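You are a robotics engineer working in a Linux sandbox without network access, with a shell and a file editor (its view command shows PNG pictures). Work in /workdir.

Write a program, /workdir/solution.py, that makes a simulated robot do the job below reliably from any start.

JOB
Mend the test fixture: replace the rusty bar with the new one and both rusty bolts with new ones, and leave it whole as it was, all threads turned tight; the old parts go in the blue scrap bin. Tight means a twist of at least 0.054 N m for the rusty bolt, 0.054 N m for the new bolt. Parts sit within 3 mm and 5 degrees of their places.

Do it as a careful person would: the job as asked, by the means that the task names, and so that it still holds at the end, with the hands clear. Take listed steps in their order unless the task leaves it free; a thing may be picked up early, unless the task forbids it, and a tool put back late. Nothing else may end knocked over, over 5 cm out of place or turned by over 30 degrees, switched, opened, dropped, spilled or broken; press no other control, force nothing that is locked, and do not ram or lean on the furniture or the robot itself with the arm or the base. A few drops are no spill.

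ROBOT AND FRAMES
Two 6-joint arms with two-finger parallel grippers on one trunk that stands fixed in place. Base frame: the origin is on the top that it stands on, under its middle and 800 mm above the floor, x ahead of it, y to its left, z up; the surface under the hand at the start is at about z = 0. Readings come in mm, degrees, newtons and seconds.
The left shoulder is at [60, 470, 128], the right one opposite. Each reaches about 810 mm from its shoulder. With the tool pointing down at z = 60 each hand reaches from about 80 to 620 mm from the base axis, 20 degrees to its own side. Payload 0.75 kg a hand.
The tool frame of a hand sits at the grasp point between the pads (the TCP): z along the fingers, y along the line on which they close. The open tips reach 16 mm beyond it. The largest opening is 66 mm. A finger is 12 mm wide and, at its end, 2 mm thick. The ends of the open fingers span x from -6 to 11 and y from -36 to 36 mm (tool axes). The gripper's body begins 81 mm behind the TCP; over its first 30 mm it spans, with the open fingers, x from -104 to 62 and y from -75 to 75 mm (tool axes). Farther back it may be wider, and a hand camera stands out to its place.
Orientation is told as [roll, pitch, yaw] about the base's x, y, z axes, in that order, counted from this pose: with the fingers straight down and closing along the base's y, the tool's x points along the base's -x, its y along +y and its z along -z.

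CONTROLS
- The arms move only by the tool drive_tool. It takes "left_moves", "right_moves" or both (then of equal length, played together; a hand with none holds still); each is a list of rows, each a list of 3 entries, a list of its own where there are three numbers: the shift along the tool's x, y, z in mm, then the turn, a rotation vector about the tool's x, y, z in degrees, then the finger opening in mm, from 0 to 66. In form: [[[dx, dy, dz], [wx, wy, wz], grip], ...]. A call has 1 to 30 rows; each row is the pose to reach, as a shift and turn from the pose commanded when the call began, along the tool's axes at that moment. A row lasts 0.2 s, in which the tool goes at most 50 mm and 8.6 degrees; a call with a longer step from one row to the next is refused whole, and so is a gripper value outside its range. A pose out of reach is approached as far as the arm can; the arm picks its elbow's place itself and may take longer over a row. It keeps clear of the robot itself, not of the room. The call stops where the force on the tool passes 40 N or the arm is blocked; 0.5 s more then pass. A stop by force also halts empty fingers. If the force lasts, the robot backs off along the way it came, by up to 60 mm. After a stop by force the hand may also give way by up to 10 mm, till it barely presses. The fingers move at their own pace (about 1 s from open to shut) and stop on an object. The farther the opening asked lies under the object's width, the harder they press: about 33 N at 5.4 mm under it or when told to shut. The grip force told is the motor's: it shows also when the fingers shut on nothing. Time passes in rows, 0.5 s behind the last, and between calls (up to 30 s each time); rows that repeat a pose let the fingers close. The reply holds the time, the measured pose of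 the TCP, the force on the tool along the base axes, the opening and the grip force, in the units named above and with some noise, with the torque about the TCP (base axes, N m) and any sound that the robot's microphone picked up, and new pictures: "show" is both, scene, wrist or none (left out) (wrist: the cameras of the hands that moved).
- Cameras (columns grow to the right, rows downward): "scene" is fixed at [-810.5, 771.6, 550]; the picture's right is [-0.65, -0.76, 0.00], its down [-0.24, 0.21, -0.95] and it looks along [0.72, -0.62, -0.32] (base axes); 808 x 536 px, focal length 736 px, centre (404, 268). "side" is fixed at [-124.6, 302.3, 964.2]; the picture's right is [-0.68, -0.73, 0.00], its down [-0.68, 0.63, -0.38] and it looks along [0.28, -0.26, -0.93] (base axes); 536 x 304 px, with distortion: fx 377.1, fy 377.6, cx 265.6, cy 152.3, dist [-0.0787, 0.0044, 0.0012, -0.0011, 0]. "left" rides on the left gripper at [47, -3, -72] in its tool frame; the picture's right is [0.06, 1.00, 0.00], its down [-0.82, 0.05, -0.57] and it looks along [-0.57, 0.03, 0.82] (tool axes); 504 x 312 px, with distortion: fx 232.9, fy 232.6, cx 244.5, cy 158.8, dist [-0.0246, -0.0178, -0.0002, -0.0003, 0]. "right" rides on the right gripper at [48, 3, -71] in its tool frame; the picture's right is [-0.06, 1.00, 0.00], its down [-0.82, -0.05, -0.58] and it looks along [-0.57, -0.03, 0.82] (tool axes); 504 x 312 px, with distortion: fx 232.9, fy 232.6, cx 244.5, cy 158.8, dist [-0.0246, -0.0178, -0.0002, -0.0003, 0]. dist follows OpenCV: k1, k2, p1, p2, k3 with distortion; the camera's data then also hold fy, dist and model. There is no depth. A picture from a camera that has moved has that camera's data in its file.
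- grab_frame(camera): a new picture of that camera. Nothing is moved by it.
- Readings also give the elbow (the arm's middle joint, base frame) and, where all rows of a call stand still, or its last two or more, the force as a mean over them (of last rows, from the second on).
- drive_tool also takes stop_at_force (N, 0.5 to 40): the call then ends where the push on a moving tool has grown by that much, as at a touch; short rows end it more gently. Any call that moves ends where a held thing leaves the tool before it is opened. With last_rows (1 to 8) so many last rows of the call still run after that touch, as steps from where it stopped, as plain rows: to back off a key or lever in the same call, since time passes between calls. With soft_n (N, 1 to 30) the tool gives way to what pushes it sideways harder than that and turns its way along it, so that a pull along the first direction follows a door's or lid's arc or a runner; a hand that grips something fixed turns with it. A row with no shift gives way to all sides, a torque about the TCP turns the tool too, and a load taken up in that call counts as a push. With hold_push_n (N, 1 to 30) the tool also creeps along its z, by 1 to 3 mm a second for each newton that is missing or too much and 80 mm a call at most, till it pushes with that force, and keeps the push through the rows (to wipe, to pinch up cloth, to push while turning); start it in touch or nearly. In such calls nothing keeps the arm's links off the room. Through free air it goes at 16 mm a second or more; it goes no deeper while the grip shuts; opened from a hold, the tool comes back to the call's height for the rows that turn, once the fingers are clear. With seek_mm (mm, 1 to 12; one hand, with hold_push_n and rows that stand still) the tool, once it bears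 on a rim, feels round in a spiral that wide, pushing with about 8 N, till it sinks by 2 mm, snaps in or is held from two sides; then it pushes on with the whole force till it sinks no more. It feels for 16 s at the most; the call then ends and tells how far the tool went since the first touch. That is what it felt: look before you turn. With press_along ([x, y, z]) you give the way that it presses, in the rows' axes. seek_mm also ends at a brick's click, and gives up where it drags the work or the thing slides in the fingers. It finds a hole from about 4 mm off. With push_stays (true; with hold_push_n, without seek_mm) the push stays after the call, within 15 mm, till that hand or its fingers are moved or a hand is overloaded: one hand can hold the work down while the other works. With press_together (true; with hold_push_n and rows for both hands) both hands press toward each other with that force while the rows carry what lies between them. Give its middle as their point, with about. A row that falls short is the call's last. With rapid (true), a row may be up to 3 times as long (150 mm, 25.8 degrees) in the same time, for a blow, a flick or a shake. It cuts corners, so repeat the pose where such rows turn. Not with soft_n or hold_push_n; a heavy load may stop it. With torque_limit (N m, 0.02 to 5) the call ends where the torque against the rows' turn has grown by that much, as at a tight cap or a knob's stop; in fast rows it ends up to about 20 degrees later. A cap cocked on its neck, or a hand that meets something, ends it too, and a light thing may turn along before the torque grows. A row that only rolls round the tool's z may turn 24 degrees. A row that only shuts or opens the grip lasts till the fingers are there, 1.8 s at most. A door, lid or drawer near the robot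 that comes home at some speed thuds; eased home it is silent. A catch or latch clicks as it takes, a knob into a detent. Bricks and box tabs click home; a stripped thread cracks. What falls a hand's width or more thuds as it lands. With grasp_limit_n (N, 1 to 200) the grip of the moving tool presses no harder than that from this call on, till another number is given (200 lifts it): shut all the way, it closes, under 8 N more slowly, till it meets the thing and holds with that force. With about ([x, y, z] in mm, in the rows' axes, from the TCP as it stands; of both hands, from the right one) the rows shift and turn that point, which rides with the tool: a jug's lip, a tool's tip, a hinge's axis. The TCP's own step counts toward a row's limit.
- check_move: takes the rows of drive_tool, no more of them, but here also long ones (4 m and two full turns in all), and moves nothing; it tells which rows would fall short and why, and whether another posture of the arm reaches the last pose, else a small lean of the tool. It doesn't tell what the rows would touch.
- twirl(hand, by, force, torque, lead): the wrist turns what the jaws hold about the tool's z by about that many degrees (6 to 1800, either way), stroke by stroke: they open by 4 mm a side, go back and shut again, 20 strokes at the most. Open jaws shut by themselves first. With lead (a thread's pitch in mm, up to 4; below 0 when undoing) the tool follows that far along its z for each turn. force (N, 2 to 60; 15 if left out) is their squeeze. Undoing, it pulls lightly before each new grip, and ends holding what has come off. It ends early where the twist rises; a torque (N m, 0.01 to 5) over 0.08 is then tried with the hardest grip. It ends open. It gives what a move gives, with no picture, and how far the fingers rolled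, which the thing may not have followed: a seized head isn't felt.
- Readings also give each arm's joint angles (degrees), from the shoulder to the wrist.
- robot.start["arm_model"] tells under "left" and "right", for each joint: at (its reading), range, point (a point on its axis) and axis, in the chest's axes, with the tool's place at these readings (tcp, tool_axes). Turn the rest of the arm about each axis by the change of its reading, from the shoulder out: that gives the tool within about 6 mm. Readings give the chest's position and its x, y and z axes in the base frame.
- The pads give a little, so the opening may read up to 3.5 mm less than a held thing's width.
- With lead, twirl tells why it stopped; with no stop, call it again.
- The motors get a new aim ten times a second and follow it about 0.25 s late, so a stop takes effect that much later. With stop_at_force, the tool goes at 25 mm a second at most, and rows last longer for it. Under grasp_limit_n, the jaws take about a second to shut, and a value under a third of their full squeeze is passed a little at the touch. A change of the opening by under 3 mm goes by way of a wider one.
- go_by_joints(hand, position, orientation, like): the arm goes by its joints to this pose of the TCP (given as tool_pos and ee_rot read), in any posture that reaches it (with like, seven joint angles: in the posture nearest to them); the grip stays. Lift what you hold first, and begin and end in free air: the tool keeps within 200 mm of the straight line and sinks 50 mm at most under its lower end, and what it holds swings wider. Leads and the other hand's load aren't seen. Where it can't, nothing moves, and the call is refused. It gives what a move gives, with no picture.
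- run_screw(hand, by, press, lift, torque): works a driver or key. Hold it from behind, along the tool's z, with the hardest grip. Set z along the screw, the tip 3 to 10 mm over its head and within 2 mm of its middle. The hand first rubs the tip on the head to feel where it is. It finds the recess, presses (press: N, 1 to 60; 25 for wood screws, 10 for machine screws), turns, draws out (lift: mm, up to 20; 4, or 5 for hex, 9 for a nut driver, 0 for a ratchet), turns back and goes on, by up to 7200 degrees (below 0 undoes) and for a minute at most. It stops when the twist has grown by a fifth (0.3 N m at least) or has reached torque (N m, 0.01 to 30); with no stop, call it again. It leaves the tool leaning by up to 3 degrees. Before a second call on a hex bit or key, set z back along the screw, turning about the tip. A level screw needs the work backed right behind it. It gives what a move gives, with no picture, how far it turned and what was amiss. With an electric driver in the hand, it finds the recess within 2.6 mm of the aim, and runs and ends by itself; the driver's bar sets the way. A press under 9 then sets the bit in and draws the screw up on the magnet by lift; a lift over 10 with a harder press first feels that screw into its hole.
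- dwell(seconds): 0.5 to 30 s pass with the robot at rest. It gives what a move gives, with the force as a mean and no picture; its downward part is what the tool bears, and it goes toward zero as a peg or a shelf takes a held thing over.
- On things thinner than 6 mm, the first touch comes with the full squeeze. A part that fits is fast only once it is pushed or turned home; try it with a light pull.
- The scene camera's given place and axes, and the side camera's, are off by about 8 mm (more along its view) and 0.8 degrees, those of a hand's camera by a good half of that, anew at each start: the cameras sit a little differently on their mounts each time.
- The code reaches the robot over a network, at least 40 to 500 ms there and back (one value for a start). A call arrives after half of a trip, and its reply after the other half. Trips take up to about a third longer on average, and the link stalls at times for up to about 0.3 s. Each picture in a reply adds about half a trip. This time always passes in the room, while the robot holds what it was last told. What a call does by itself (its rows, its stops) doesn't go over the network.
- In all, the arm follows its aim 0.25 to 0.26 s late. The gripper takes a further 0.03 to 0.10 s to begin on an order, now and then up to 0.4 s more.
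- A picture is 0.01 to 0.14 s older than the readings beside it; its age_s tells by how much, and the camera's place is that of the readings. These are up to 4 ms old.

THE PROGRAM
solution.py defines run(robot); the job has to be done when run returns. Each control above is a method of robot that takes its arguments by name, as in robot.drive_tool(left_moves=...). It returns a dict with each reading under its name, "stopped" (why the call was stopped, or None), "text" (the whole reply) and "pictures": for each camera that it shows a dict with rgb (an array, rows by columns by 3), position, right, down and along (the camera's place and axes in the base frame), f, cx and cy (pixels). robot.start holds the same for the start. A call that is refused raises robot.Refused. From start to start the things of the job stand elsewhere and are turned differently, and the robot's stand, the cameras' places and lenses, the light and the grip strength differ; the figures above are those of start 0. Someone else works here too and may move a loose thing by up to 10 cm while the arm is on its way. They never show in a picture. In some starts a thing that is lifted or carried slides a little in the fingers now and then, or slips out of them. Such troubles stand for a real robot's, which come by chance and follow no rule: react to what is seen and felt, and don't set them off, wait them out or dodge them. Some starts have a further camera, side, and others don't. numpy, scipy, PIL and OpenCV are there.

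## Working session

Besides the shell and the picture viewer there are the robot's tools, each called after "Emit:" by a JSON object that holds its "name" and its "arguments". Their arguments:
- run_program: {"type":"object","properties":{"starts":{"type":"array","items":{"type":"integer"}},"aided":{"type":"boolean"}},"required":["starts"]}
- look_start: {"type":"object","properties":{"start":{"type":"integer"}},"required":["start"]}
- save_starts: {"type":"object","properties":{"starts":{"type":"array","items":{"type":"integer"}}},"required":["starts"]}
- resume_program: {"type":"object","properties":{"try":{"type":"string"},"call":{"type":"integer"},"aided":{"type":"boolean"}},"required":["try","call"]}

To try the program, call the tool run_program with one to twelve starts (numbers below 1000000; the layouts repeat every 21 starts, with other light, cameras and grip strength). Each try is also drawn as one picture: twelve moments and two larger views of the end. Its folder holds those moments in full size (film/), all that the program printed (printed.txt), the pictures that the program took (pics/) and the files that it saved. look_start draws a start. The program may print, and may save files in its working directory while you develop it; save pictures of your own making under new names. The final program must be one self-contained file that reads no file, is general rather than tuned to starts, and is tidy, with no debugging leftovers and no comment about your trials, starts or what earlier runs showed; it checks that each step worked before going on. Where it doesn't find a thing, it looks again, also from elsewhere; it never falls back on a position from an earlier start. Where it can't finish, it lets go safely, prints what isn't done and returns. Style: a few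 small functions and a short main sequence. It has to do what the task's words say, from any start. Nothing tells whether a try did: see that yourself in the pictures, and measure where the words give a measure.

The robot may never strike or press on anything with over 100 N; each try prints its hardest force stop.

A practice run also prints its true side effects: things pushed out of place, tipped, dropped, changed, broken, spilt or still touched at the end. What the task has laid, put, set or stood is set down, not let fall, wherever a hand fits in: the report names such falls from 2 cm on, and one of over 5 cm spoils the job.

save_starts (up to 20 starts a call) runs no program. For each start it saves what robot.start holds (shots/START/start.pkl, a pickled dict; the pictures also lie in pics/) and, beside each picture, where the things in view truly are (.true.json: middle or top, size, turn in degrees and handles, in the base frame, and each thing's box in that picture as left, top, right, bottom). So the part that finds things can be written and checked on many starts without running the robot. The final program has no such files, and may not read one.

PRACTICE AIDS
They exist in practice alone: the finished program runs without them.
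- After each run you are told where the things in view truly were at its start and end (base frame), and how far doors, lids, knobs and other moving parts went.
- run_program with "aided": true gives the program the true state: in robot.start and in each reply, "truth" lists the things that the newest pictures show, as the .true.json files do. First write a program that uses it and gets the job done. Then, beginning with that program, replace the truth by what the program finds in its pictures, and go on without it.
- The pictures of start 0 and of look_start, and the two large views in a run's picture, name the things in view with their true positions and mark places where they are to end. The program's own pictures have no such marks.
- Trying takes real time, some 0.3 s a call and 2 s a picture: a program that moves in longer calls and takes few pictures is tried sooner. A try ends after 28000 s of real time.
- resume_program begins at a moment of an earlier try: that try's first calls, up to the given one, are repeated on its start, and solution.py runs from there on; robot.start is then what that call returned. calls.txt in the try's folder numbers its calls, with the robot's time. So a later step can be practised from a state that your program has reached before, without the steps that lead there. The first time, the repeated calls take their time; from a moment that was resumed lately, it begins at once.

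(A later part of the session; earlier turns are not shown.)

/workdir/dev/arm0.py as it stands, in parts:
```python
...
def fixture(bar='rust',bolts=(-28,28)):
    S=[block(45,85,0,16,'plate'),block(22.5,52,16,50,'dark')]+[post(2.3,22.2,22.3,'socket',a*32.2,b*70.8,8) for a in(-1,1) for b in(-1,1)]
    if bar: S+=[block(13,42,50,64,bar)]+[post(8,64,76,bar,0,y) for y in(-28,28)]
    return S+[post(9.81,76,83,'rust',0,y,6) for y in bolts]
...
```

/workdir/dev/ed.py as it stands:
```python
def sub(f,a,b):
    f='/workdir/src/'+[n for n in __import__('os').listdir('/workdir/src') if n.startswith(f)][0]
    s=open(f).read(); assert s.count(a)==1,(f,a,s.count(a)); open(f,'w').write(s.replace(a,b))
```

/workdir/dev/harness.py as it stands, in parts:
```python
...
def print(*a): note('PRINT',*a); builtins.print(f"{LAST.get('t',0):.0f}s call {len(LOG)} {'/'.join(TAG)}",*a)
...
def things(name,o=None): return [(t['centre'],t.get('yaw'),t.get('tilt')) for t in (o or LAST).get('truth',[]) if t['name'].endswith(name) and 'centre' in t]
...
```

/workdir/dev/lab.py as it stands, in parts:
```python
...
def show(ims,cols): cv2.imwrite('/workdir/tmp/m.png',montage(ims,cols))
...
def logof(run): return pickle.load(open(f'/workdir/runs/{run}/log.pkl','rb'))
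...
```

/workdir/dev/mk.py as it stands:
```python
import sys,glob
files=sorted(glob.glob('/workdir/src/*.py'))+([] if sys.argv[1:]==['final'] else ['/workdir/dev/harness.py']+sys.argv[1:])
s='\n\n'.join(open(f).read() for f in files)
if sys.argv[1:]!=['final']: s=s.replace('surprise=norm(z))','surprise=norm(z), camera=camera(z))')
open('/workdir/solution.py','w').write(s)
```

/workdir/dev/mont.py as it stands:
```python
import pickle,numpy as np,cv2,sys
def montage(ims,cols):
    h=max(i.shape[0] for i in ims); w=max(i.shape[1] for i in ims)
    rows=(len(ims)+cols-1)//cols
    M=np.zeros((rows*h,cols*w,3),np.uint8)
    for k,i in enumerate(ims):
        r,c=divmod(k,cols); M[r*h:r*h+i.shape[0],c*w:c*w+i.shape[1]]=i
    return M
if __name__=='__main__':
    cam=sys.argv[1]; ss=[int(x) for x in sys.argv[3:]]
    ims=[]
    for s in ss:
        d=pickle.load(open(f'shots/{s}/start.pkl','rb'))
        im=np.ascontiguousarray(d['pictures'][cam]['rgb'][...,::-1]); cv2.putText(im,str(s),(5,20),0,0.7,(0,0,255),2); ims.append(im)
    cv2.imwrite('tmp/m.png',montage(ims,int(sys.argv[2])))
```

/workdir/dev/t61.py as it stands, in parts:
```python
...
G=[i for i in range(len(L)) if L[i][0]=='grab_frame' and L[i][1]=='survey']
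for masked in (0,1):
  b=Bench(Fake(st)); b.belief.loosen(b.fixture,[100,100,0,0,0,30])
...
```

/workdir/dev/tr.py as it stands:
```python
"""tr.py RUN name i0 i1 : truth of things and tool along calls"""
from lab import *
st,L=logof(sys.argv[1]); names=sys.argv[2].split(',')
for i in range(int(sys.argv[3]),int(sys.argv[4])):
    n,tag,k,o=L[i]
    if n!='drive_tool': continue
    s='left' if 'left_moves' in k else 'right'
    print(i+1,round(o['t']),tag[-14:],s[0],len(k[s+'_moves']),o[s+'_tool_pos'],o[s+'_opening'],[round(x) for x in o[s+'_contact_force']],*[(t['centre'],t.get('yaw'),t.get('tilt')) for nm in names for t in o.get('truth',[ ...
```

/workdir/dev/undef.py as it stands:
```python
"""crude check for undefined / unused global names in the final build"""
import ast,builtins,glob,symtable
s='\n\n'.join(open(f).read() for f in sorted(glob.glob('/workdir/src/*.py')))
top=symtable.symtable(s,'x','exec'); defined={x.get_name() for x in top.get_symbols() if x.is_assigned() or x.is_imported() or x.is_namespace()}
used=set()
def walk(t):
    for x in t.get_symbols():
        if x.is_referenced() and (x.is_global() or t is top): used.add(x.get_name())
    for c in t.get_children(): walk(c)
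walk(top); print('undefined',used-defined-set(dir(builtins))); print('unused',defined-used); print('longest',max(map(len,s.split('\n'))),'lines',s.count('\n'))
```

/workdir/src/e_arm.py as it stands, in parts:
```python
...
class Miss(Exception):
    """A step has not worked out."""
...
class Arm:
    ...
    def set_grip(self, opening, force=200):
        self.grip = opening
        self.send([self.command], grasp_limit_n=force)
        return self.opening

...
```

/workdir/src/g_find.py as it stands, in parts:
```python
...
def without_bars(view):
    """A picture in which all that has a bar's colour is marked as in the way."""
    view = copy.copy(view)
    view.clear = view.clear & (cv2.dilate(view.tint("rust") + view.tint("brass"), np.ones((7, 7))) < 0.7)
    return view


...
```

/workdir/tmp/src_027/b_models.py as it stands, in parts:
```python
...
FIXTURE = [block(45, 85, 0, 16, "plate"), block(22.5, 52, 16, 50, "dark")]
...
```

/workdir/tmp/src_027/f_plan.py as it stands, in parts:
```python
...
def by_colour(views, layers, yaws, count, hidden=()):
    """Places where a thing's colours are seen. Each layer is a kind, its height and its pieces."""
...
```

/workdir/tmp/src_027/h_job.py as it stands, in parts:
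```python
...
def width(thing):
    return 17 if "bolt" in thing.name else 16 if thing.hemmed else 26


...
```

View /workdir/tmp/m.png

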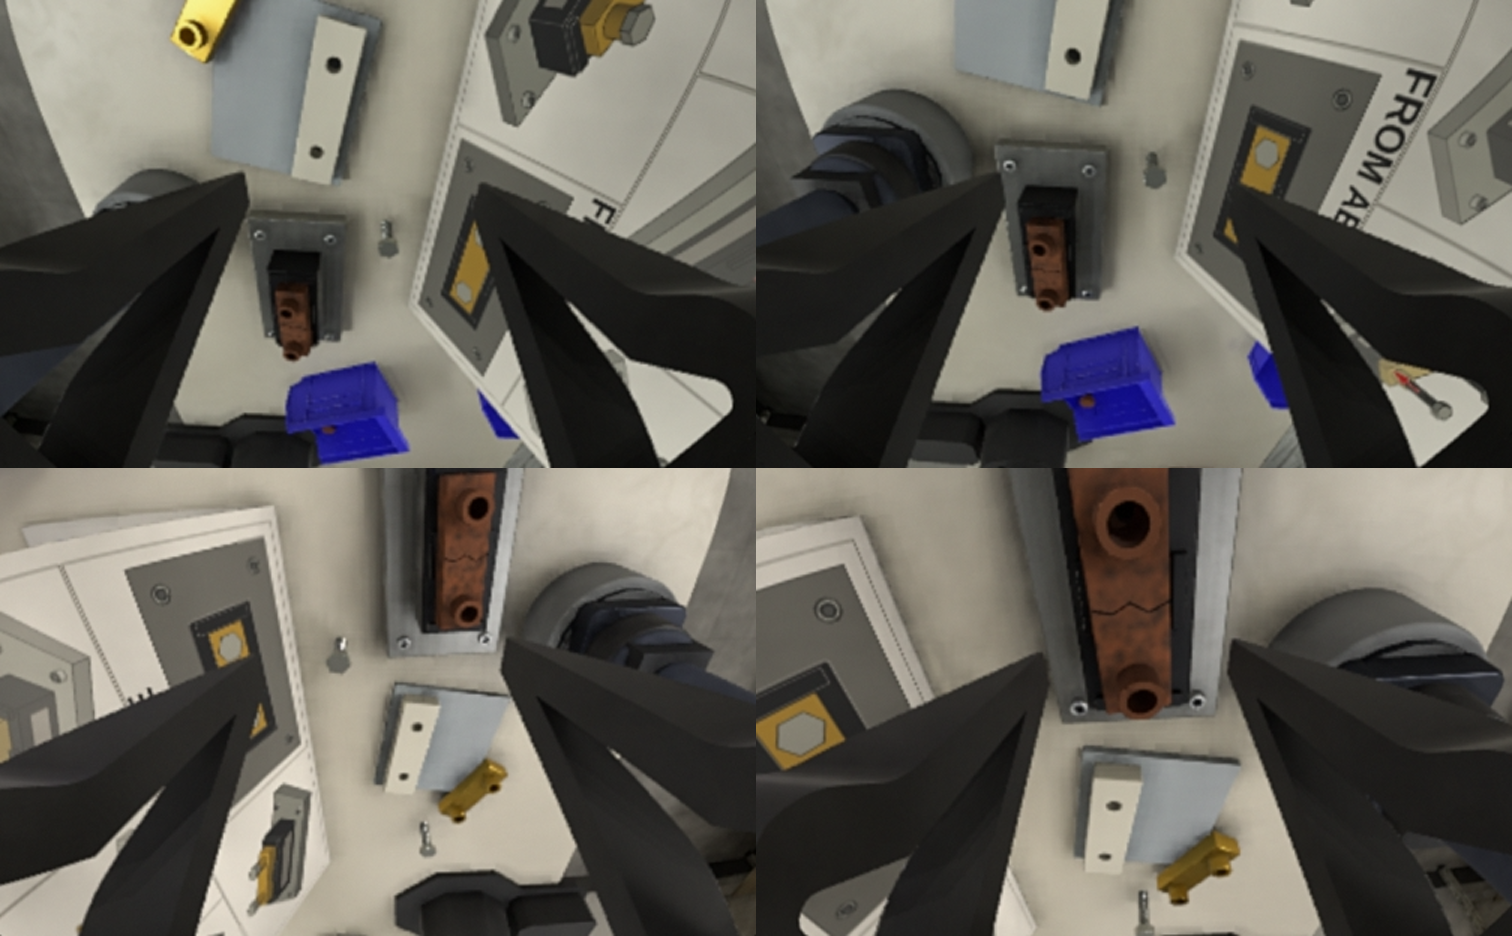

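```bash
cd /workdir/dev && python - <<'E'
from ed import sub
sub('g_find','''    fixture, fits = bench.fixture, []
    layers = [("dark", 50, FIXTURE[1:2])] + [(bar.solids[0].kind, 70, bar.solids[:1]) for bar in bench.bars]
    for view in views[-2:]:
        for T in by_colour([view], layers, np.arange(-90, 90, 6), 2):
''','''    fixture, fits = bench.fixture, []
    layers = [("dark", 50, FIXTURE[1:2])] + [(bar.solids[0].kind, 70, bar.solids[:1]) for bar in bench.bars]
    guesses = [by_colour([view], layers, np.arange(-90, 90, 6), 2) + [fixture.pose] for view in views[-2:]]
    views = views if bench.bars else [without_bars(view) for view in views]
    for view, places in zip(views[-2:], guesses):
        for T in places:
''')
E
sed -i 's/for masked in (0,1)/for masked in (0,)/' t61.py; python t61.py
```

```text
0 left 0.52/133 0.73/130 0.70/130 0.31/152 0.44/131 0.69/133 0.67/132 0.71/133 0.59/132 0.61/117 0.45/113 [119.  -75.5  -0. ]
0 right 0.91/138 0.32/140 0.91/138 0.92/112 0.38/93 0.92/112 0.89/115 0.91/138 0.82/135 0.84/114 0.78/108 [123.3 -74.2  -0. ]
   bar [ 0.2 -0.3 67. ] [-2.9 -4.   2.6]
0 left 0.31/150 0.75/131 0.75/131 0.77/135 0.60/129 0.77/132 0.76/134 0.80/132 0.79/117 0.63/118 0.62/104 [118.4 -69.   -0. ]
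0 right 0.92/139 0.26/158 0.92/139 0.89/112 0.45/94 0.89/112 0.85/115 0.92/139 0.88/134 0.86/111 0.76/110 [118.4 -70.7  -0. ]
   bar [ 0.6  0.7 63. ] [-3.  -4.   1.2]
0 left 0.87/133 0.86/133 0.86/133 0.86/144 0.86/144 0.86/144 0.86/144 0.87/133 0.80/127 0.66/113 0.59/105 [116.6 -67.2  -0. ]
0 right 0.92/138 0.05/180 0.92/138 0.86/107 0.04/115 0.86/107 0.73/108 0.92/138 0.80/137 0.82/128 0.90/121 [115.1 -67.4  -0. ]
   bar [ 0.9 -1.1 67. ] [-2.9 -9.   0.6]
0 left 0.31/157 0.64/130 0.63/130 0.67/143 0.46/141 0.73/146 0.74/143 0.68/134 0.62/131 0.61/119 0.40/109 [123.9 -72.8  -0. ]
0 right 0.80/141 0.12/116 0.79/141 0.64/109 0.04/117 0.52/112 0.61/110 0.79/142 0.67/135 0.66/124 0.60/117 [121.3 -71.2  -0. ]
   bar [ 0.7 -0.3 67. ] [-2.9 -9.   1.3]
0 left 0.42/120 0.79/120 0.79/120 0.85/132 0.43/130 0.84/132 0.83/133 0.84/121 0.79/118 0.66/122 0.61/112 [115.9 -69.7  -0. ]
0 right 0.89/140 0.28/156 0.89/140 0.89/109 0.24/73 0.89/109 0.90/111 0.89/140 0.80/136 0.74/117 0.77/113 [118.6 -71.3  -0. ]
   bar [ 0.4 -0.2 63. ] [-3.  -4.   0.9]
0 left 0.49/129 0.85/128 0.84/128 0.89/139 0.87/139 0.87/139 0.88/139 0.82/125 0.75/127 0.65/111 0.64/104 [116.7 -68.9  -0. ]
0 right 0.93/139 0.12/150 0.93/139 0.90/109 0.51/121 0.90/109 0.87/110 0.93/138 0.91/132 0.84/126 0.82/115 [117.4 -69.1  -0. ]
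   bar [ 1.6  0.7 67. ] [-2.9 -9.   0.5]
```

```bash
cd /workdir && cat > dev/inj.py <<'E'
_take=take; DROPPED=[]
INJECT={'rusty bolt':.35,'rusty bar':.5,'new bar':.5,'new bolt':.5}
def take(bench,arm,thing,held,height):
    rng=np.random.default_rng(int(abs(sum(arm.robot.start['right_tool_pos']))*10)+bench.things.index(thing))
    if thing in DROPPED or rng.random()>INJECT[thing.name]: return _take(bench,arm,thing,held,height)
    DROPPED.append(thing); h=rng.uniform(15,40); _take(bench,arm,thing,held,h)
    arm.set_grip(width(thing)+8); arm.set_grip(0); print('INJECT',thing.name,round(h),things(thing.name)); raise Miss('injected')
E
python dev/mk.py dev/inj.py && cd dev && python undef.py
```

```text
undefined set()
unused {'run'}
longest 133 lines 1491
```

Emit:
{"name": "run_program", "arguments": {"starts": [52,63,64,65,66,67], "aided": true}}

```text
start 52: the program ran to its end; ended at 1261 s after 614 calls; force stops 0; side effects: none; picture: runs/028_start52/film.png
truly, at the start (base frame, mm): new bar middle [77.0, 182.0, 21.0], turned -124.0 degrees; new bolt middle [124.0, 257.0, 20.0], turned -83.0 degrees; new bolt middle [203.0, 5.0, 20.0], turned -165.0 degrees; rusty bar middle [120.0, -70.0, 63.0], turned -90.0 degrees; rusty bolt middle [120.0, -42.0, 63.0], turned -90.0 degrees; rusty bolt middle [120.0, -98.0, 63.0], turned -90.0 degrees; blue scrap bin top [180.0, -286.0, 3.0], turned -66.0 degrees; fixture leaflet middle [340.0, 108.0, 133.0], turned -91.0 degrees; test block middle [563.0, 41.0, 43.0], turned -90.0 degrees; vise release button middle [515.0, -73.0, 48.0], slid to -0.0 (shut 0.0, open 6.0); spares board middle [116.0, 121.0, 12.0], turned -101.0 degrees; vise jaw middle [564.0, -4.0, 33.0], slid to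 61.6 (shut 0.0, open 97.0); blue scrap bin middle [180.0, -286.0, 38.0], turned -66.0 degrees; parts bin middle [432.0, -211.0, 38.0], turned -92.0 degrees; test fixture middle [120.0, -70.0, 27.0], turned -90.0 degrees; vise handle middle [564.0, -186.0, 47.0], turned to 0.0 degrees (shut 0.0, open 360.0)
truly, at the end (base frame, mm): new bar middle [120.0, -71.0, 63.0], turned -90.0 degrees; new bolt middle [120.0, -98.0, 63.0], turned -78.0 degrees; new bolt middle [120.0, -42.0, 63.0], turned 97.0 degrees; rusty bar middle [186.0, -283.0, 16.0], turned -155.0 degrees; rusty bolt middle [158.0, -324.0, 23.0], turned -158.0 degrees; rusty bolt middle [134.0, -274.0, 23.0], turned -136.0 degrees; blue scrap bin top [180.0, -286.0, 3.0], turned -66.0 degrees; blue scrap bin middle [180.0, -286.0, 38.0], turned -66.0 degrees; spares board middle [116.0, 121.0, 12.0], turned -101.0 degrees; fixture leaflet middle [340.0, 108.0, 133.0], turned -91.0 degrees; test fixture middle [120.0, -70.0, 27.0], turned -90.0 degrees; test block middle [245.0, 590.0, 34.0], turned -102.0 degrees; parts bin middle [432.0, -211.0, 38.0], turned -92.0 degrees; test block middle [395.0, 610.0, 34.0], turned -82.0 degrees
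truly, parts that move: vise release button slides from 0 (shut) to 6 (open) mm: -0 at the start, -0 to -0 on the way, -0 at the end; vise jaw slides from 0 (shut) to 97 (open) mm: 61.6 at the start, 61.6 to 61.6 on the way, 61.6 at the end; vise handle turns from 0 (shut) to 360 (open) degrees: 0 at the start, 0 to 0 on the way, 0 at the end; bench scale tare button slides from 0 (shut) to 2 (open) mm: -0 at the start, -0 to -0 on the way, -0 at the end
237s call 106 scrap/unscrew INJECT rusty bolt 26 [([120.0, -42.0, 63.0], -90.0, 0), ([120.0, -98.0, 70.0], -23.0, 0)]
237s call 106  Trouble: injected.
537s call 258 scrap/pick INJECT rusty bar 38 [([120.0, -72.0, 65.0], -90.0, 3)]
537s call 258  Trouble: injected.
728s call 352 insert/pick INJECT new bolt 21 [([125.0, 255.0, 20.0], -90.0, 0), ([203.0, 5.0, 20.0], -165.0, 0)]
728s call 352  Trouble: injected.
1261s call 614  The fixture is mended.

start 63: the program ran to its end; ended at 944 s after 436 calls; force stops 0; side effects: none; picture: runs/028_start63/film.png
truly, at the start (base frame, mm): new bar middle [176.0, 276.0, 13.0], turned -154.0 degrees; new bolt middle [202.0, 59.0, 20.0], turned 3.0 degrees; new bolt middle [45.0, 290.0, 20.0], turned 25.0 degrees; rusty bar middle [120.0, -20.0, 63.0], turned -90.0 degrees; rusty bolt middle [120.0, 8.0, 63.0], turned -90.0 degrees; rusty bolt middle [120.0, -48.0, 63.0], turned -90.0 degrees; blue scrap bin top [55.0, -216.0, 3.0], turned -123.0 degrees; vise release button middle [515.0, -23.0, 48.0], slid to -0.0 (shut 0.0, open 6.0); parts bin middle [432.0, -161.0, 38.0], turned -92.0 degrees; fixture leaflet middle [364.0, 201.0, 133.0], turned -86.0 degrees; long bolt middle [555.0, 74.0, 89.0], turned -90.0 degrees; vise handle middle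 [564.0, -136.0, 47.0], turned to 0.0 degrees (shut 0.0, open 360.0); vise jaw middle [564.0, 46.0, 33.0], slid to 61.6 (shut 0.0, open 97.0); test block middle [563.0, 91.0, 43.0], turned -90.0 degrees; test fixture middle [120.0, -20.0, 27.0], turned -90.0 degrees; blue scrap bin middle [55.0, -216.0, 38.0], turned -123.0 degrees
truly, at the end (base frame, mm): new bar middle [164.0, 303.0, 13.0], turned -158.0 degrees; new bolt middle [202.0, 59.0, 20.0], turned 3.0 degrees; new bolt middle [45.0, 290.0, 20.0], turned 25.0 degrees; rusty bar middle [61.0, -219.0, 16.0], turned -33.0 degrees; rusty bolt middle [10.0, -218.0, 23.0], turned 148.0 degrees; rusty bolt middle [36.0, -173.0, 23.0], turned 147.0 degrees; blue scrap bin top [55.0, -216.0, 3.0], turned -123.0 degrees; blue scrap bin middle [55.0, -216.0, 38.0], turned -123.0 degrees; fixture leaflet middle [364.0, 201.0, 133.0], turned -86.0 degrees; spares board middle [37.0, 173.0, 12.0], turned -88.0 degrees; test fixture middle [120.0, -20.0, 27.0], turned -90.0 degrees; parts bin middle [432.0, -161.0, 38.0], turned -92.0 degrees; test block middle [245.0, 640.0, 34.0], turned -102.0 degrees; short bolt middle [390.0, 642.0, 70.0], turned -82.0 degrees; pin rack middle [222.0, -685.0, 11.0], turned -90.0 degrees; parts bin middle [364.0, -640.0, 38.0], turned -90.0 degrees
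truly, parts that move: vise release button slides from 0 (shut) to 6 (open) mm: -0 at the start, -0 to -0 on the way, -0 at the end; vise handle turns from 0 (shut) to 360 (open) degrees: 0 at the start, 0 to 0 on the way, 0 at the end; vise jaw slides from 0 (shut) to 97 (open) mm: 61.6 at the start, 61.6 to 61.6 on the way, 61.6 at the end
476s call 231 fit_bar/pick INJECT new bar 24 [([175.0, 277.0, 13.0], -154.0, 0)]
476s call 231  Trouble: injected.
555s call 267  Trouble: stopped in row 7 (left hand): the held thing left the tool; the commanded pose is now the measured one.
618s call 293  Trouble: the new bar is not where it was seen.
681s call 321  Trouble: the new bar is not where it was seen.
743s call 348  Trouble: the new bar is not where it was seen.
811s call 376  Trouble: the new bar is not where it was seen.
871s call 403  Trouble: the new bar is not where it was seen.
935s call 431  Trouble: the new bar is not where it was seen.
944s call 436  Not done: fitting the new bar, putting in new bolt 1, putting in new bolt 2, tightening new bolt 1, tightening new bolt 2.

start 64: the program ran to its end; ended at 978 s after 498 calls; force stops 0; side effects: none; picture: runs/028_start64/film.png
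truly, at the start (base frame, mm): new bar middle [43.0, 230.0, 21.0], turned -67.0 degrees; new bolt middle [218.0, 219.0, 20.0], turned 158.0 degrees; new bolt middle [197.0, 131.0, 20.0], turned -139.0 degrees; rusty bar middle [120.0, 30.0, 63.0], turned -90.0 degrees; rusty bolt middle [120.0, 58.0, 63.0], turned -90.0 degrees; rusty bolt middle [120.0, 2.0, 63.0], turned -90.0 degrees; blue scrap bin top [169.0, -165.0, 3.0], turned -73.0 degrees; fixture leaflet middle [368.0, 180.0, 133.0], turned -91.0 degrees; parts bin middle [432.0, -111.0, 38.0], turned -92.0 degrees; test fixture middle [120.0, 30.0, 27.0], turned -90.0 degrees; blue scrap bin middle [168.0, -165.0, 38.0], turned -73.0 degrees; vise handle middle [564.0, -86.0, 47.0], turned to 0.0 degrees (shut 0.0, open 360.0); vise jaw middle [564.0, 96.0, 33.0], slid to 61.6 (shut 0.0, open 97.0); test block middle [563.0, 141.0, 43.0], turned -90.0 degrees; short bolt middle [390.0, 692.0, 70.0], turned -82.0 degrees; spares board middle [73.0, 242.0, 12.0], turned -67.0 degrees
truly, at the end (base frame, mm): new bar middle [51.0, 236.0, 21.0], turned -41.0 degrees; new bolt middle [218.0, 219.0, 20.0], turned 158.0 degrees; new bolt middle [197.0, 131.0, 20.0], turned -139.0 degrees; rusty bar middle [177.0, -166.0, 16.0], turned -163.0 degrees; rusty bolt middle [140.0, -203.0, 23.0], turned -163.0 degrees; rusty bolt middle [125.0, -154.0, 23.0], turned 75.0 degrees; blue scrap bin top [169.0, -165.0, 3.0], turned -73.0 degrees; spares board middle [73.0, 242.0, 12.0], turned -67.0 degrees; blue scrap bin middle [168.0, -165.0, 38.0], turned -73.0 degrees; fixture leaflet middle [368.0, 180.0, 133.0], turned -91.0 degrees; test fixture middle [120.0, 30.0, 27.0], turned -90.0 degrees; pin rack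 middle [222.0, -635.0, 11.0], turned -90.0 degrees; parts bin middle [432.0, -111.0, 38.0], turned -92.0 degrees; parts bin middle [364.0, -590.0, 38.0], turned -90.0 degrees; test block middle [245.0, 690.0, 34.0], turned -102.0 degrees
truly, parts that move: vise handle turns from 0 (shut) to 360 (open) degrees: 0 at the start, 0 to 0 on the way, 0 at the end; vise jaw slides from 0 (shut) to 97 (open) mm: 61.6 at the start, 61.6 to 61.6 on the way, 61.6 at the end; vise release button slides from 0 (shut) to 6 (open) mm: -0 at the start, -0 to -0 on the way, -0 at the end
209s call 98 scrap/unscrew INJECT rusty bolt 18 [([120.0, 58.0, 63.0], -90.0, 0), ([120.0, 2.0, 70.0], 179.0, 0)]
209s call 98  Trouble: injected.
468s call 243 scrap/pick INJECT rusty bar 34 [([120.0, 29.0, 65.0], -91.0, 3)]
468s call 243  Trouble: injected.
571s call 300 fit_bar/pick INJECT new bar 35 [([43.0, 231.0, 21.0], -68.0, 0)]
571s call 300  Trouble: injected.
644s call 336  Trouble: stopped in row 7 (left hand): the held thing left the tool; the commanded pose is now the measured one.
699s call 362  Trouble: the new bar is not where it was seen.
758s call 390  Trouble: the new bar is not where it was seen.
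816s call 418  Trouble: the new bar is not where it was seen.
854s call 442  Trouble: there is no room to take hold of the new bar.
924s call 470  Trouble: the new bar is not where it was seen.
960s call 494  Trouble: there is no room to take hold of the new bar.
978s call 498  Not done: fitting the new bar, putting in new bolt 1, putting in new bolt 2, tightening new bolt 1, tightening new bolt 2.

start 65: the program ran to its end; ended at 1179 s after 573 calls; force stops 0; side effects: none; picture: runs/028_start65/film.png
truly, at the start (base frame, mm): new bar middle [84.0, 161.0, 21.0], turned -178.0 degrees; new bolt middle [214.0, 214.0, 20.0], turned -151.0 degrees; new bolt middle [224.0, -138.0, 20.0], turned 163.0 degrees; rusty bar middle [120.0, -70.0, 63.0], turned -90.0 degrees; rusty bolt middle [120.0, -42.0, 63.0], turned -90.0 degrees; rusty bolt middle [120.0, -98.0, 63.0], turned -90.0 degrees; blue scrap bin top [57.0, -293.0, 3.0], turned -104.0 degrees; fixture leaflet middle [377.0, 142.0, 133.0], turned -94.0 degrees; spares board middle [130.0, 112.0, 12.0], turned -101.0 degrees; test fixture middle [120.0, -70.0, 27.0], turned -90.0 degrees; parts bin middle [432.0, -211.0, 38.0], turned -92.0 degrees; test block middle [563.0, 41.0, 43.0], turned -90.0 degrees; blue scrap bin middle [57.0, -293.0, 38.0], turned -104.0 degrees; vise handle middle [564.0, -186.0, 47.0], turned to 0.0 degrees (shut 0.0, open 360.0)
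truly, at the end (base frame, mm): new bar middle [120.0, -70.0, 63.0], turned -89.0 degrees; new bolt middle [120.0, -98.0, 63.0], turned 105.0 degrees; new bolt middle [120.0, -42.0, 63.0], turned 139.0 degrees; rusty bar middle [66.0, -298.0, 16.0], turned -15.0 degrees; rusty bolt middle [17.0, -311.0, 23.0], turned 166.0 degrees; rusty bolt middle [28.0, -261.0, 23.0], turned 166.0 degrees; blue scrap bin top [57.0, -293.0, 3.0], turned -104.0 degrees; blue scrap bin middle [57.0, -293.0, 38.0], turned -104.0 degrees; spares board middle [130.0, 112.0, 12.0], turned -101.0 degrees; fixture leaflet middle [377.0, 142.0, 133.0], turned -94.0 degrees; test fixture middle [120.0, -70.0, 27.0], turned -90.0 degrees; test block middle [245.0, 590.0, 34.0], turned -102.0 degrees; parts bin middle [432.0, -211.0, 38.0], turned -92.0 degrees; test block middle [395.0, 610.0, 34.0], turned -82.0 degrees
truly, parts that move: vise handle turns from 0 (shut) to 360 (open) degrees: 0 at the start, 0 to 0 on the way, 0 at the end; bench scale tare button slides from 0 (shut) to 2 (open) mm: -0 at the start, -0 to -0 on the way, -0 at the end; vise release button slides from 0 (shut) to 6 (open) mm: -0 at the start, -0 to -0 on the way, -0 at the end; vise jaw slides from 0 (shut) to 97 (open) mm: 61.6 at the start, 61.6 to 61.6 on the way, 61.6 at the end
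446s call 208 scrap/pick INJECT rusty bar 23 [([120.0, -70.0, 63.0], -91.0, 0)]
446s call 208  Trouble: injected.
648s call 302 insert/pick INJECT new bolt 36 [([211.0, 214.0, 20.0], -156.0, 0), ([224.0, -138.0, 20.0], 163.0, 0)]
648s call 302  Trouble: injected.
1179s call 573  The fixture is mended.

start 66: the program ran to its end; ended at 1274 s after 684 calls; force stops 0; side effects: none; picture: runs/028_start66/film.png
truly, at the start (base frame, mm): new bar middle [23.0, 158.0, 18.0], turned 123.0 degrees; new bolt middle [158.0, 40.0, 20.0], turned 27.0 degrees; new bolt middle [96.0, 141.0, 28.0], turned 178.0 degrees; rusty bar middle [120.0, -70.0, 63.0], turned -90.0 degrees; rusty bolt middle [120.0, -42.0, 63.0], turned -90.0 degrees; rusty bolt middle [120.0, -98.0, 63.0], turned -90.0 degrees; blue scrap bin top [49.0, -290.0, 3.0], turned -95.0 degrees; fixture leaflet middle [333.0, 180.0, 133.0], turned -84.0 degrees; test fixture middle [120.0, -70.0, 27.0], turned -90.0 degrees; vise release button middle [515.0, -73.0, 48.0], slid to -0.0 (shut 0.0, open 6.0); spares board middle [100.0, 130.0, 12.0], turned -90.0 degrees; parts bin middle [432.0, -211.0, 38.0], turned -92.0 degrees; test block middle [562.0, 41.0, 43.0], turned -90.0 degrees; vise jaw middle [564.0, -4.0, 33.0], slid to 61.6 (shut 0.0, open 97.0); blue scrap bin middle [49.0, -290.0, 38.0], turned -95.0 degrees; vise handle middle [564.0, -186.0, 47.0], turned to 0.0 degrees (shut 0.0, open 360.0)
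truly, at the end (base frame, mm): new bar middle [120.0, -70.0, 63.0], turned 90.0 degrees; new bolt middle [120.0, -42.0, 63.0], turned -18.0 degrees; new bolt middle [120.0, -98.0, 63.0], turned 170.0 degrees; rusty bar middle [52.0, -289.0, 16.0], turned -4.0 degrees; rusty bolt middle [6.0, -313.0, 23.0], turned 172.0 degrees; rusty bolt middle [9.0, -262.0, 23.0], turned -4.0 degrees; blue scrap bin top [49.0, -290.0, 3.0], turned -95.0 degrees; blue scrap bin middle [49.0, -290.0, 38.0], turned -95.0 degrees; fixture leaflet middle [333.0, 180.0, 133.0], turned -84.0 degrees; spares board middle [100.0, 130.0, 12.0], turned -90.0 degrees; test fixture middle [120.0, -70.0, 27.0], turned -90.0 degrees; test block middle [245.0, 590.0, 34.0], turned -102.0 degrees; parts bin middle [432.0, -211.0, 38.0], turned -92.0 degrees
truly, parts that move: vise release button slides from 0 (shut) to 6 (open) mm: -0 at the start, -0 to -0 on the way, -0 at the end; vise jaw slides from 0 (shut) to 97 (open) mm: 61.6 at the start, 61.6 to 61.6 on the way, 61.6 at the end; vise handle turns from 0 (shut) to 360 (open) degrees: 0 at the start, 0 to 0 on the way, 0 at the end
389s call 197  Trouble: stopped in row 6 (right hand): the held thing left the tool; the commanded pose is now the measured one.
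508s call 259 fit_bar/pick INJECT new bar 28 [([16.0, 160.0, 13.0], 102.0, 0)]
508s call 259  Trouble: injected.
573s call 290  Trouble: the new bar is not where it was seen.
771s call 400 insert/pick INJECT new bolt 38 [([158.0, 40.0, 20.0], 27.0, 0), ([95.0, 142.0, 28.0], 167.0, 0)]
771s call 400  Trouble: injected.
1274s call 684  The fixture is mended.

start 67: the program ran to its end; ended at 1299 s after 685 calls; force stops 0; side effects: none; picture: runs/028_start67/film.png
truly, at the start (base frame, mm): new bar middle [152.0, 207.0, 18.0], turned -29.0 degrees; new bolt middle [58.0, 251.0, 20.0], turned -58.0 degrees; new bolt middle [128.0, 55.0, 20.0], turned -34.0 degrees; rusty bar middle [120.0, -70.0, 63.0], turned -90.0 degrees; rusty bolt middle [120.0, -42.0, 63.0], turned -90.0 degrees; rusty bolt middle [120.0, -98.0, 63.0], turned -90.0 degrees; blue scrap bin top [138.0, -263.0, 3.0], turned -114.0 degrees; fixture leaflet middle [350.0, 126.0, 133.0], turned -87.0 degrees; parts bin middle [432.0, -211.0, 38.0], turned -92.0 degrees; long bolt middle [555.0, 24.0, 89.0], turned -90.0 degrees; vise release button middle [515.0, -73.0, 48.0], slid to -0.0 (shut 0.0, open 6.0); test block middle [563.0, 41.0, 43.0], turned -90.0 degrees; test fixture middle [120.0, -70.0, 27.0], turned -90.0 degrees; vise handle middle [564.0, -186.0, 47.0], turned to 0.0 degrees (shut 0.0, open 360.0); blue scrap bin middle [138.0, -262.0, 38.0], turned -114.0 degrees; vise jaw middle [564.0, -4.0, 33.0], slid to 61.6 (shut 0.0, open 97.0)
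truly, at the end (base frame, mm): new bar middle [120.0, -70.0, 63.0], turned -90.0 degrees; new bolt middle [120.0, -98.0, 63.0], turned -75.0 degrees; new bolt middle [120.0, -42.0, 63.0], turned -78.0 degrees; rusty bar middle [145.0, -266.0, 16.0], turned -24.0 degrees; rusty bolt middle [93.0, -272.0, 23.0], turned 96.0 degrees; rusty bolt middle [111.0, -222.0, 23.0], turned 96.0 degrees; blue scrap bin top [138.0, -263.0, 3.0], turned -114.0 degrees; blue scrap bin middle [138.0, -262.0, 38.0], turned -114.0 degrees; spares board middle [100.0, 122.0, 12.0], turned -91.0 degrees; fixture leaflet middle [350.0, 126.0, 133.0], turned -87.0 degrees; test fixture middle [120.0, -70.0, 27.0], turned -90.0 degrees; test block middle [245.0, 590.0, 34.0], turned -102.0 degrees; parts bin middle [432.0, -211.0, 38.0], turned -92.0 degrees; test block middle [395.0, 610.0, 34.0], turned -82.0 degrees
truly, parts that move: vise release button slides from 0 (shut) to 6 (open) mm: -0 at the start, -0 to -0 on the way, -0 at the end; vise handle turns from 0 (shut) to 360 (open) degrees: 0 at the start, 0 to 0 on the way, 0 at the end; vise jaw slides from 0 (shut) to 97 (open) mm: 61.6 at the start, 61.6 to 61.6 on the way, 61.6 at the end; bench scale tare button slides from 0 (shut) to 2 (open) mm: -0 at the start, -0 to -0 on the way, -0 at the end
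211s call 97 scrap/unscrew INJECT rusty bolt 39 [([120.0, -42.0, 63.0], -90.0, 0), ([120.0, -98.0, 70.0], -11.0, 0)]
211s call 97  Trouble: injected.
442s call 225 scrap/unscrew INJECT rusty bolt 24 [([120.0, -42.0, 70.0], 178.0, 0), ([111.0, -222.0, 23.0], 96.0, 0)]
442s call 225  Trouble: injected.
540s call 285 scrap/pick INJECT rusty bar 35 [([120.0, -71.0, 65.0], -90.0, 3)]
540s call 285  Trouble: injected.
661s call 347 fit_bar/pick INJECT new bar 27 [([149.0, 209.0, 13.0], -16.0, 0)]
661s call 347  Trouble: injected.
800s call 419 insert/pick INJECT new bolt 33 [([58.0, 251.0, 20.0], -59.0, 0), ([127.0, 51.0, 20.0], -33.0, 0)]
800s call 419  Trouble: injected.
1299s call 685  The fixture is mended.
```

```bash
cd /workdir/dev && for r in 63:258:270 64:328:338 66:192:199; do IFS=: read s a b <<< $r; python tr.py 028_start$s "new bar,rusty bar" $a $b | cut -c1-200; done; python - <<'E'
from lab import *
ims=[]
for run,c in (('028_start63',293),('028_start64',362),('028_start66',290)):
    st,L=logof(run); i=max(j for j in range(c) if L[j][0]=='grab_frame'); ims.append(np.ascontiguousarray(L[i][3]['pictures'][L[i][2]['camera']]['rgb'][...,::-1])); print(run,[t for t in L[i][3]['truth'] if t['name']=='new bar'])
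show(ims,3)
E
```

```text
259 543 fit_bar/pick l 5 [174.0, 274.8, 45.8] 49.9 [0, 0, -2] ([175.0, 277.0, 13.0], -154.0, 0) ([61.0, -219.0, 16.0], -33.0, 0) 
261 544 fit_bar/pick l 1 [174.1, 274.7, 46.0] 42.1 [2, -2, -1] ([175.0, 277.0, 13.0], -154.0, 0) ([61.0, -219.0, 16.0], -33.0, 0) 
262 546 fit_bar/pick l 6 [174.6, 273.9, 20.7] 42.1 [1, -1, -1] ([175.0, 277.0, 13.0], -154.0, 0) ([61.0, -219.0, 16.0], -33.0, 0) 
263 548 fit_bar/pick l 4 [174.1, 274.0, 20.8] 42.1 [1, 0, -3] ([175.0, 277.0, 13.0], -154.0, 0) ([61.0, -219.0, 16.0], -33.0, 0) 
264 550 fit_bar/pick l 4 [173.8, 274.2, 22.3] 42.1 [2, -3, -3] ([175.0, 277.0, 13.0], -154.0, 0) ([61.0, -219.0, 16.0], -33.0, 0) 
265 551 _bar/pick/take l 1 [173.4, 274.1, 22.3] 25.6 [1, -1, 0] ([175.0, 276.0, 13.0], -154.0, 0) ([61.0, -219.0, 16.0], -33.0, 0) 
266 553 _bar/pick/take l 7 [173.1, 274.0, 56.5] 25.6 [1, -3, -2] ([175.0, 276.0, 47.0], -155.0, 0) ([61.0, -219.0, 16.0], -33.0, 0) 
267 555 it_bar/lay_bar l 7 [173.2, 271.3, 156.2] 0.4 [-1, 1, 0] ([164.0, 303.0, 13.0], -158.0, 90) ([61.0, -219.0, 16.0], -33.0, 0) stopped in row 7 (left hand): the held thing left 
268 556 withdraw r 1 [154.4, -313.9, 228.9] 65.7 [0, -1, 1] ([164.0, 303.0, 13.0], -158.0, 90) ([61.0, -219.0, 16.0], -33.0, 0) 
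269 560 survey l 14 [114.1, 347.5, 258.7] 65.7 [0, 0, -2] ([164.0, 303.0, 13.0], -158.0, 90) ([61.0, -219.0, 16.0], -33.0, 0) 
329 634 fit_bar/pick l 5 [33.7, 230.4, 160.8] 49.9 [0, -1, 0] ([43.0, 231.0, 21.0], -68.0, 0) ([177.0, -166.0, 16.0], -163.0, 0) 
330 636 fit_bar/pick l 7 [35.7, 230.3, 61.7] 49.9 [-1, -1, 0] ([43.0, 231.0, 21.0], -68.0, 0) ([177.0, -166.0, 16.0], -163.0, 0) 
332 637 fit_bar/pick l 1 [36.0, 229.9, 61.9] 41.9 [0, -1, -1] ([43.0, 231.0, 21.0], -68.0, 0) ([177.0, -166.0, 16.0], -163.0, 0) 
333 639 fit_bar/pick l 6 [36.5, 233.1, 34.2] 41.9 [0, 1, -1] ([43.0, 231.0, 21.0], -68.0, 0) ([177.0, -166.0, 16.0], -163.0, 0) 
334 640 _bar/pick/take l 1 [36.6, 232.1, 34.2] 25.4 [0, -1, 0] ([43.0, 231.0, 21.0], -68.0, 0) ([177.0, -166.0, 16.0], -163.0, 0) 
335 642 _bar/pick/take l 7 [34.6, 232.4, 68.3] 25.4 [0, 0, -2] ([42.0, 232.0, 55.0], -68.0, 0) ([177.0, -166.0, 16.0], -163.0, 0) 
336 644 it_bar/lay_bar l 7 [32.2, 231.9, 163.1] 0.0 [1, 2, -2] ([51.0, 236.0, 21.0], -41.0, 90) ([177.0, -166.0, 16.0], -163.0, 0) stopped in row 7 (left hand): the held thing left 
337 645 withdraw r 1 [163.6, -312.1, 237.3] 65.4 [-1, 0, 0] ([51.0, 236.0, 21.0], -41.0, 90) ([177.0, -166.0, 16.0], -163.0, 0) 
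338 648 survey l 10 [124.7, 340.6, 235.6] 66.3 [2, -2, 3] ([51.0, 236.0, 21.0], -41.0, 90) ([177.0, -166.0, 16.0], -163.0, 0) 
193 383 scrap/pick r 4 [119.4, -64.6, 72.2] 41.8 [-1, -1, -1] ([23.0, 158.0, 18.0], 123.0, 8) ([120.0, -70.0, 63.0], -90.0, 0) 
194 384 scrap/pick r 4 [120.0, -63.5, 72.6] 41.8 [1, 3, -1] ([23.0, 158.0, 18.0], 123.0, 8) ([120.0, -70.0, 63.0], -90.0, 0) 
195 386 scrap/pick r 4 [120.0, -66.1, 70.8] 41.8 [0, 2, -2] ([23.0, 158.0, 18.0], 123.0, 8) ([120.0, -70.0, 63.0], -90.0, 0) 
196 387 crap/pick/take r 1 [120.7, -66.5, 70.8] 25.6 [0, -3, 0] ([23.0, 158.0, 18.0], 123.0, 8) ([120.0, -70.0, 63.0], -90.0, 0) 
197 389 crap/pick/take r 6 [120.7, -67.2, 97.1] 0.2 [1, 0, 0] ([23.0, 158.0, 18.0], 123.0, 8) ([120.0, -71.0, 65.0], -90.0, 3) stopped in row 6 (right hand): the held thing left
198 390 withdraw l 1 [159.2, 314.2, 232.5] 66.0 [0, 0, 0] ([23.0, 158.0, 18.0], 123.0, 8) ([120.0, -71.0, 65.0], -90.0, 3) 
199 392 withdraw r 7 [121.5, -67.4, 165.5] 0.2 [-1, -4, -3] ([23.0, 158.0, 18.0], 123.0, 8) ([120.0, -71.0, 65.0], -90.0, 3) 
028_start63 [{'name': 'new bar', 'centre': [164.0, 303.0, 13.0], 'size': [84.0, 26.0, 26.0], 'yaw': -158.0, 'tilt': 90, 'foot_top_z': [0.0, 26.0]}]
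028_start64 [{'name': 'new bar', 'centre': [51.0, 236.0, 21.0], 'size': [84.0, 26.0, 26.0], 'yaw': -41.0, 'tilt': 90, 'foot_top_z': [8.0, 34.0]}]
028_start66 [{'name': 'new bar', 'centre': [-26.0, 225.0, 13.0], 'size': [84.0, 26.0, 26.0], 'yaw': 99.0, 'tilt': 0, 'foot_top_z': [0.0, 26.0]}]
```

View /workdir/tmp/m.png

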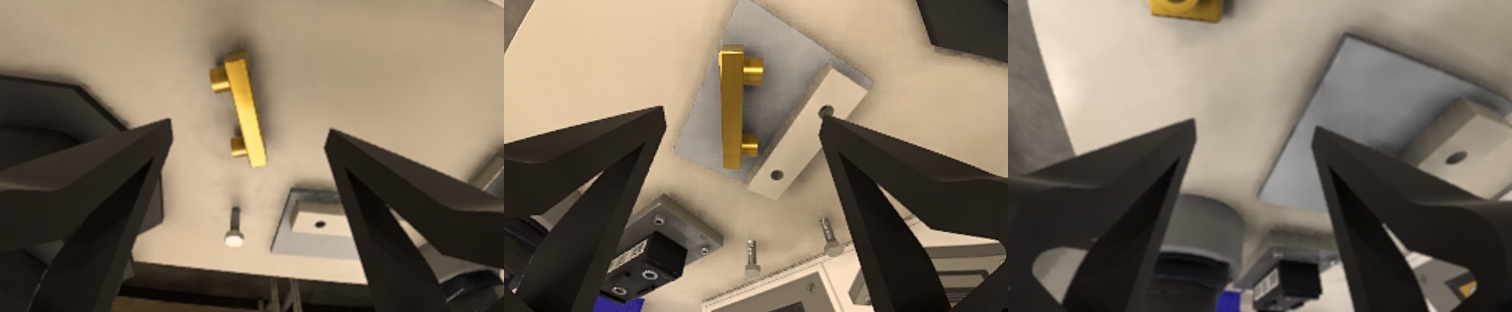

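```bash
cd /workdir/dev && cat t54.py; python t54.py 2>&1 | tail -20 | cut -c1-200; python - <<'E'
from lab import *
ims=[]
for run in ('028_start65','028_start67'):
    st,L=logof(run); i=[j for j in range(len(L)) if L[j][0]=='grab_frame' and L[j][1].endswith('lay_bar')][0]; im=np.ascontiguousarray(L[i][3]['pictures'][L[i][2]['camera']]['rgb'][...,::-1])
    im=(255*(im/255.)**.5).astype(np.uint8); ims.append(cv2.resize(im[:200,110:400],None,fx=2.5,fy=2.5,interpolation=cv2.INTER_CUBIC))
show(ims,2)
E
```

```text
import re,glob,sys,numpy as np
for f in sorted(sum((glob.glob(f'/workdir/runs/{p}_start*/out.txt') for p in sys.argv[1:]),[])):
    out=[]
    for part in open(f).read().split('> take ')[1:]:
        name=' '.join(part.split()[1:3]); R=[]
        for l in part.split('\n'):
            m=re.search(name+r' ([\d.]+)/.* rel \[\s*(\S+)\s+(\S+)\s+(\S+?)\s*\] (-?[\d.]+)( T|$)',l)
            if m: R.append([float(m[i]) for i in (2,4,5)])
        if R:
            R=np.array(R); d=np.ptp(R,axis=0); out.append(f"{name[0]}{name.split()[1][:2]}:"+(f"{R[0].tolist()}".replace(' ','') if name[0]=='r' or 'bar' in name else f"{d[0]:.0f},{d[1]:.0f},{d[2]:.0f}"))
    print(f.split('/')[-2][:3],f.split('start')[-1].split('/')[0],*out)
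```

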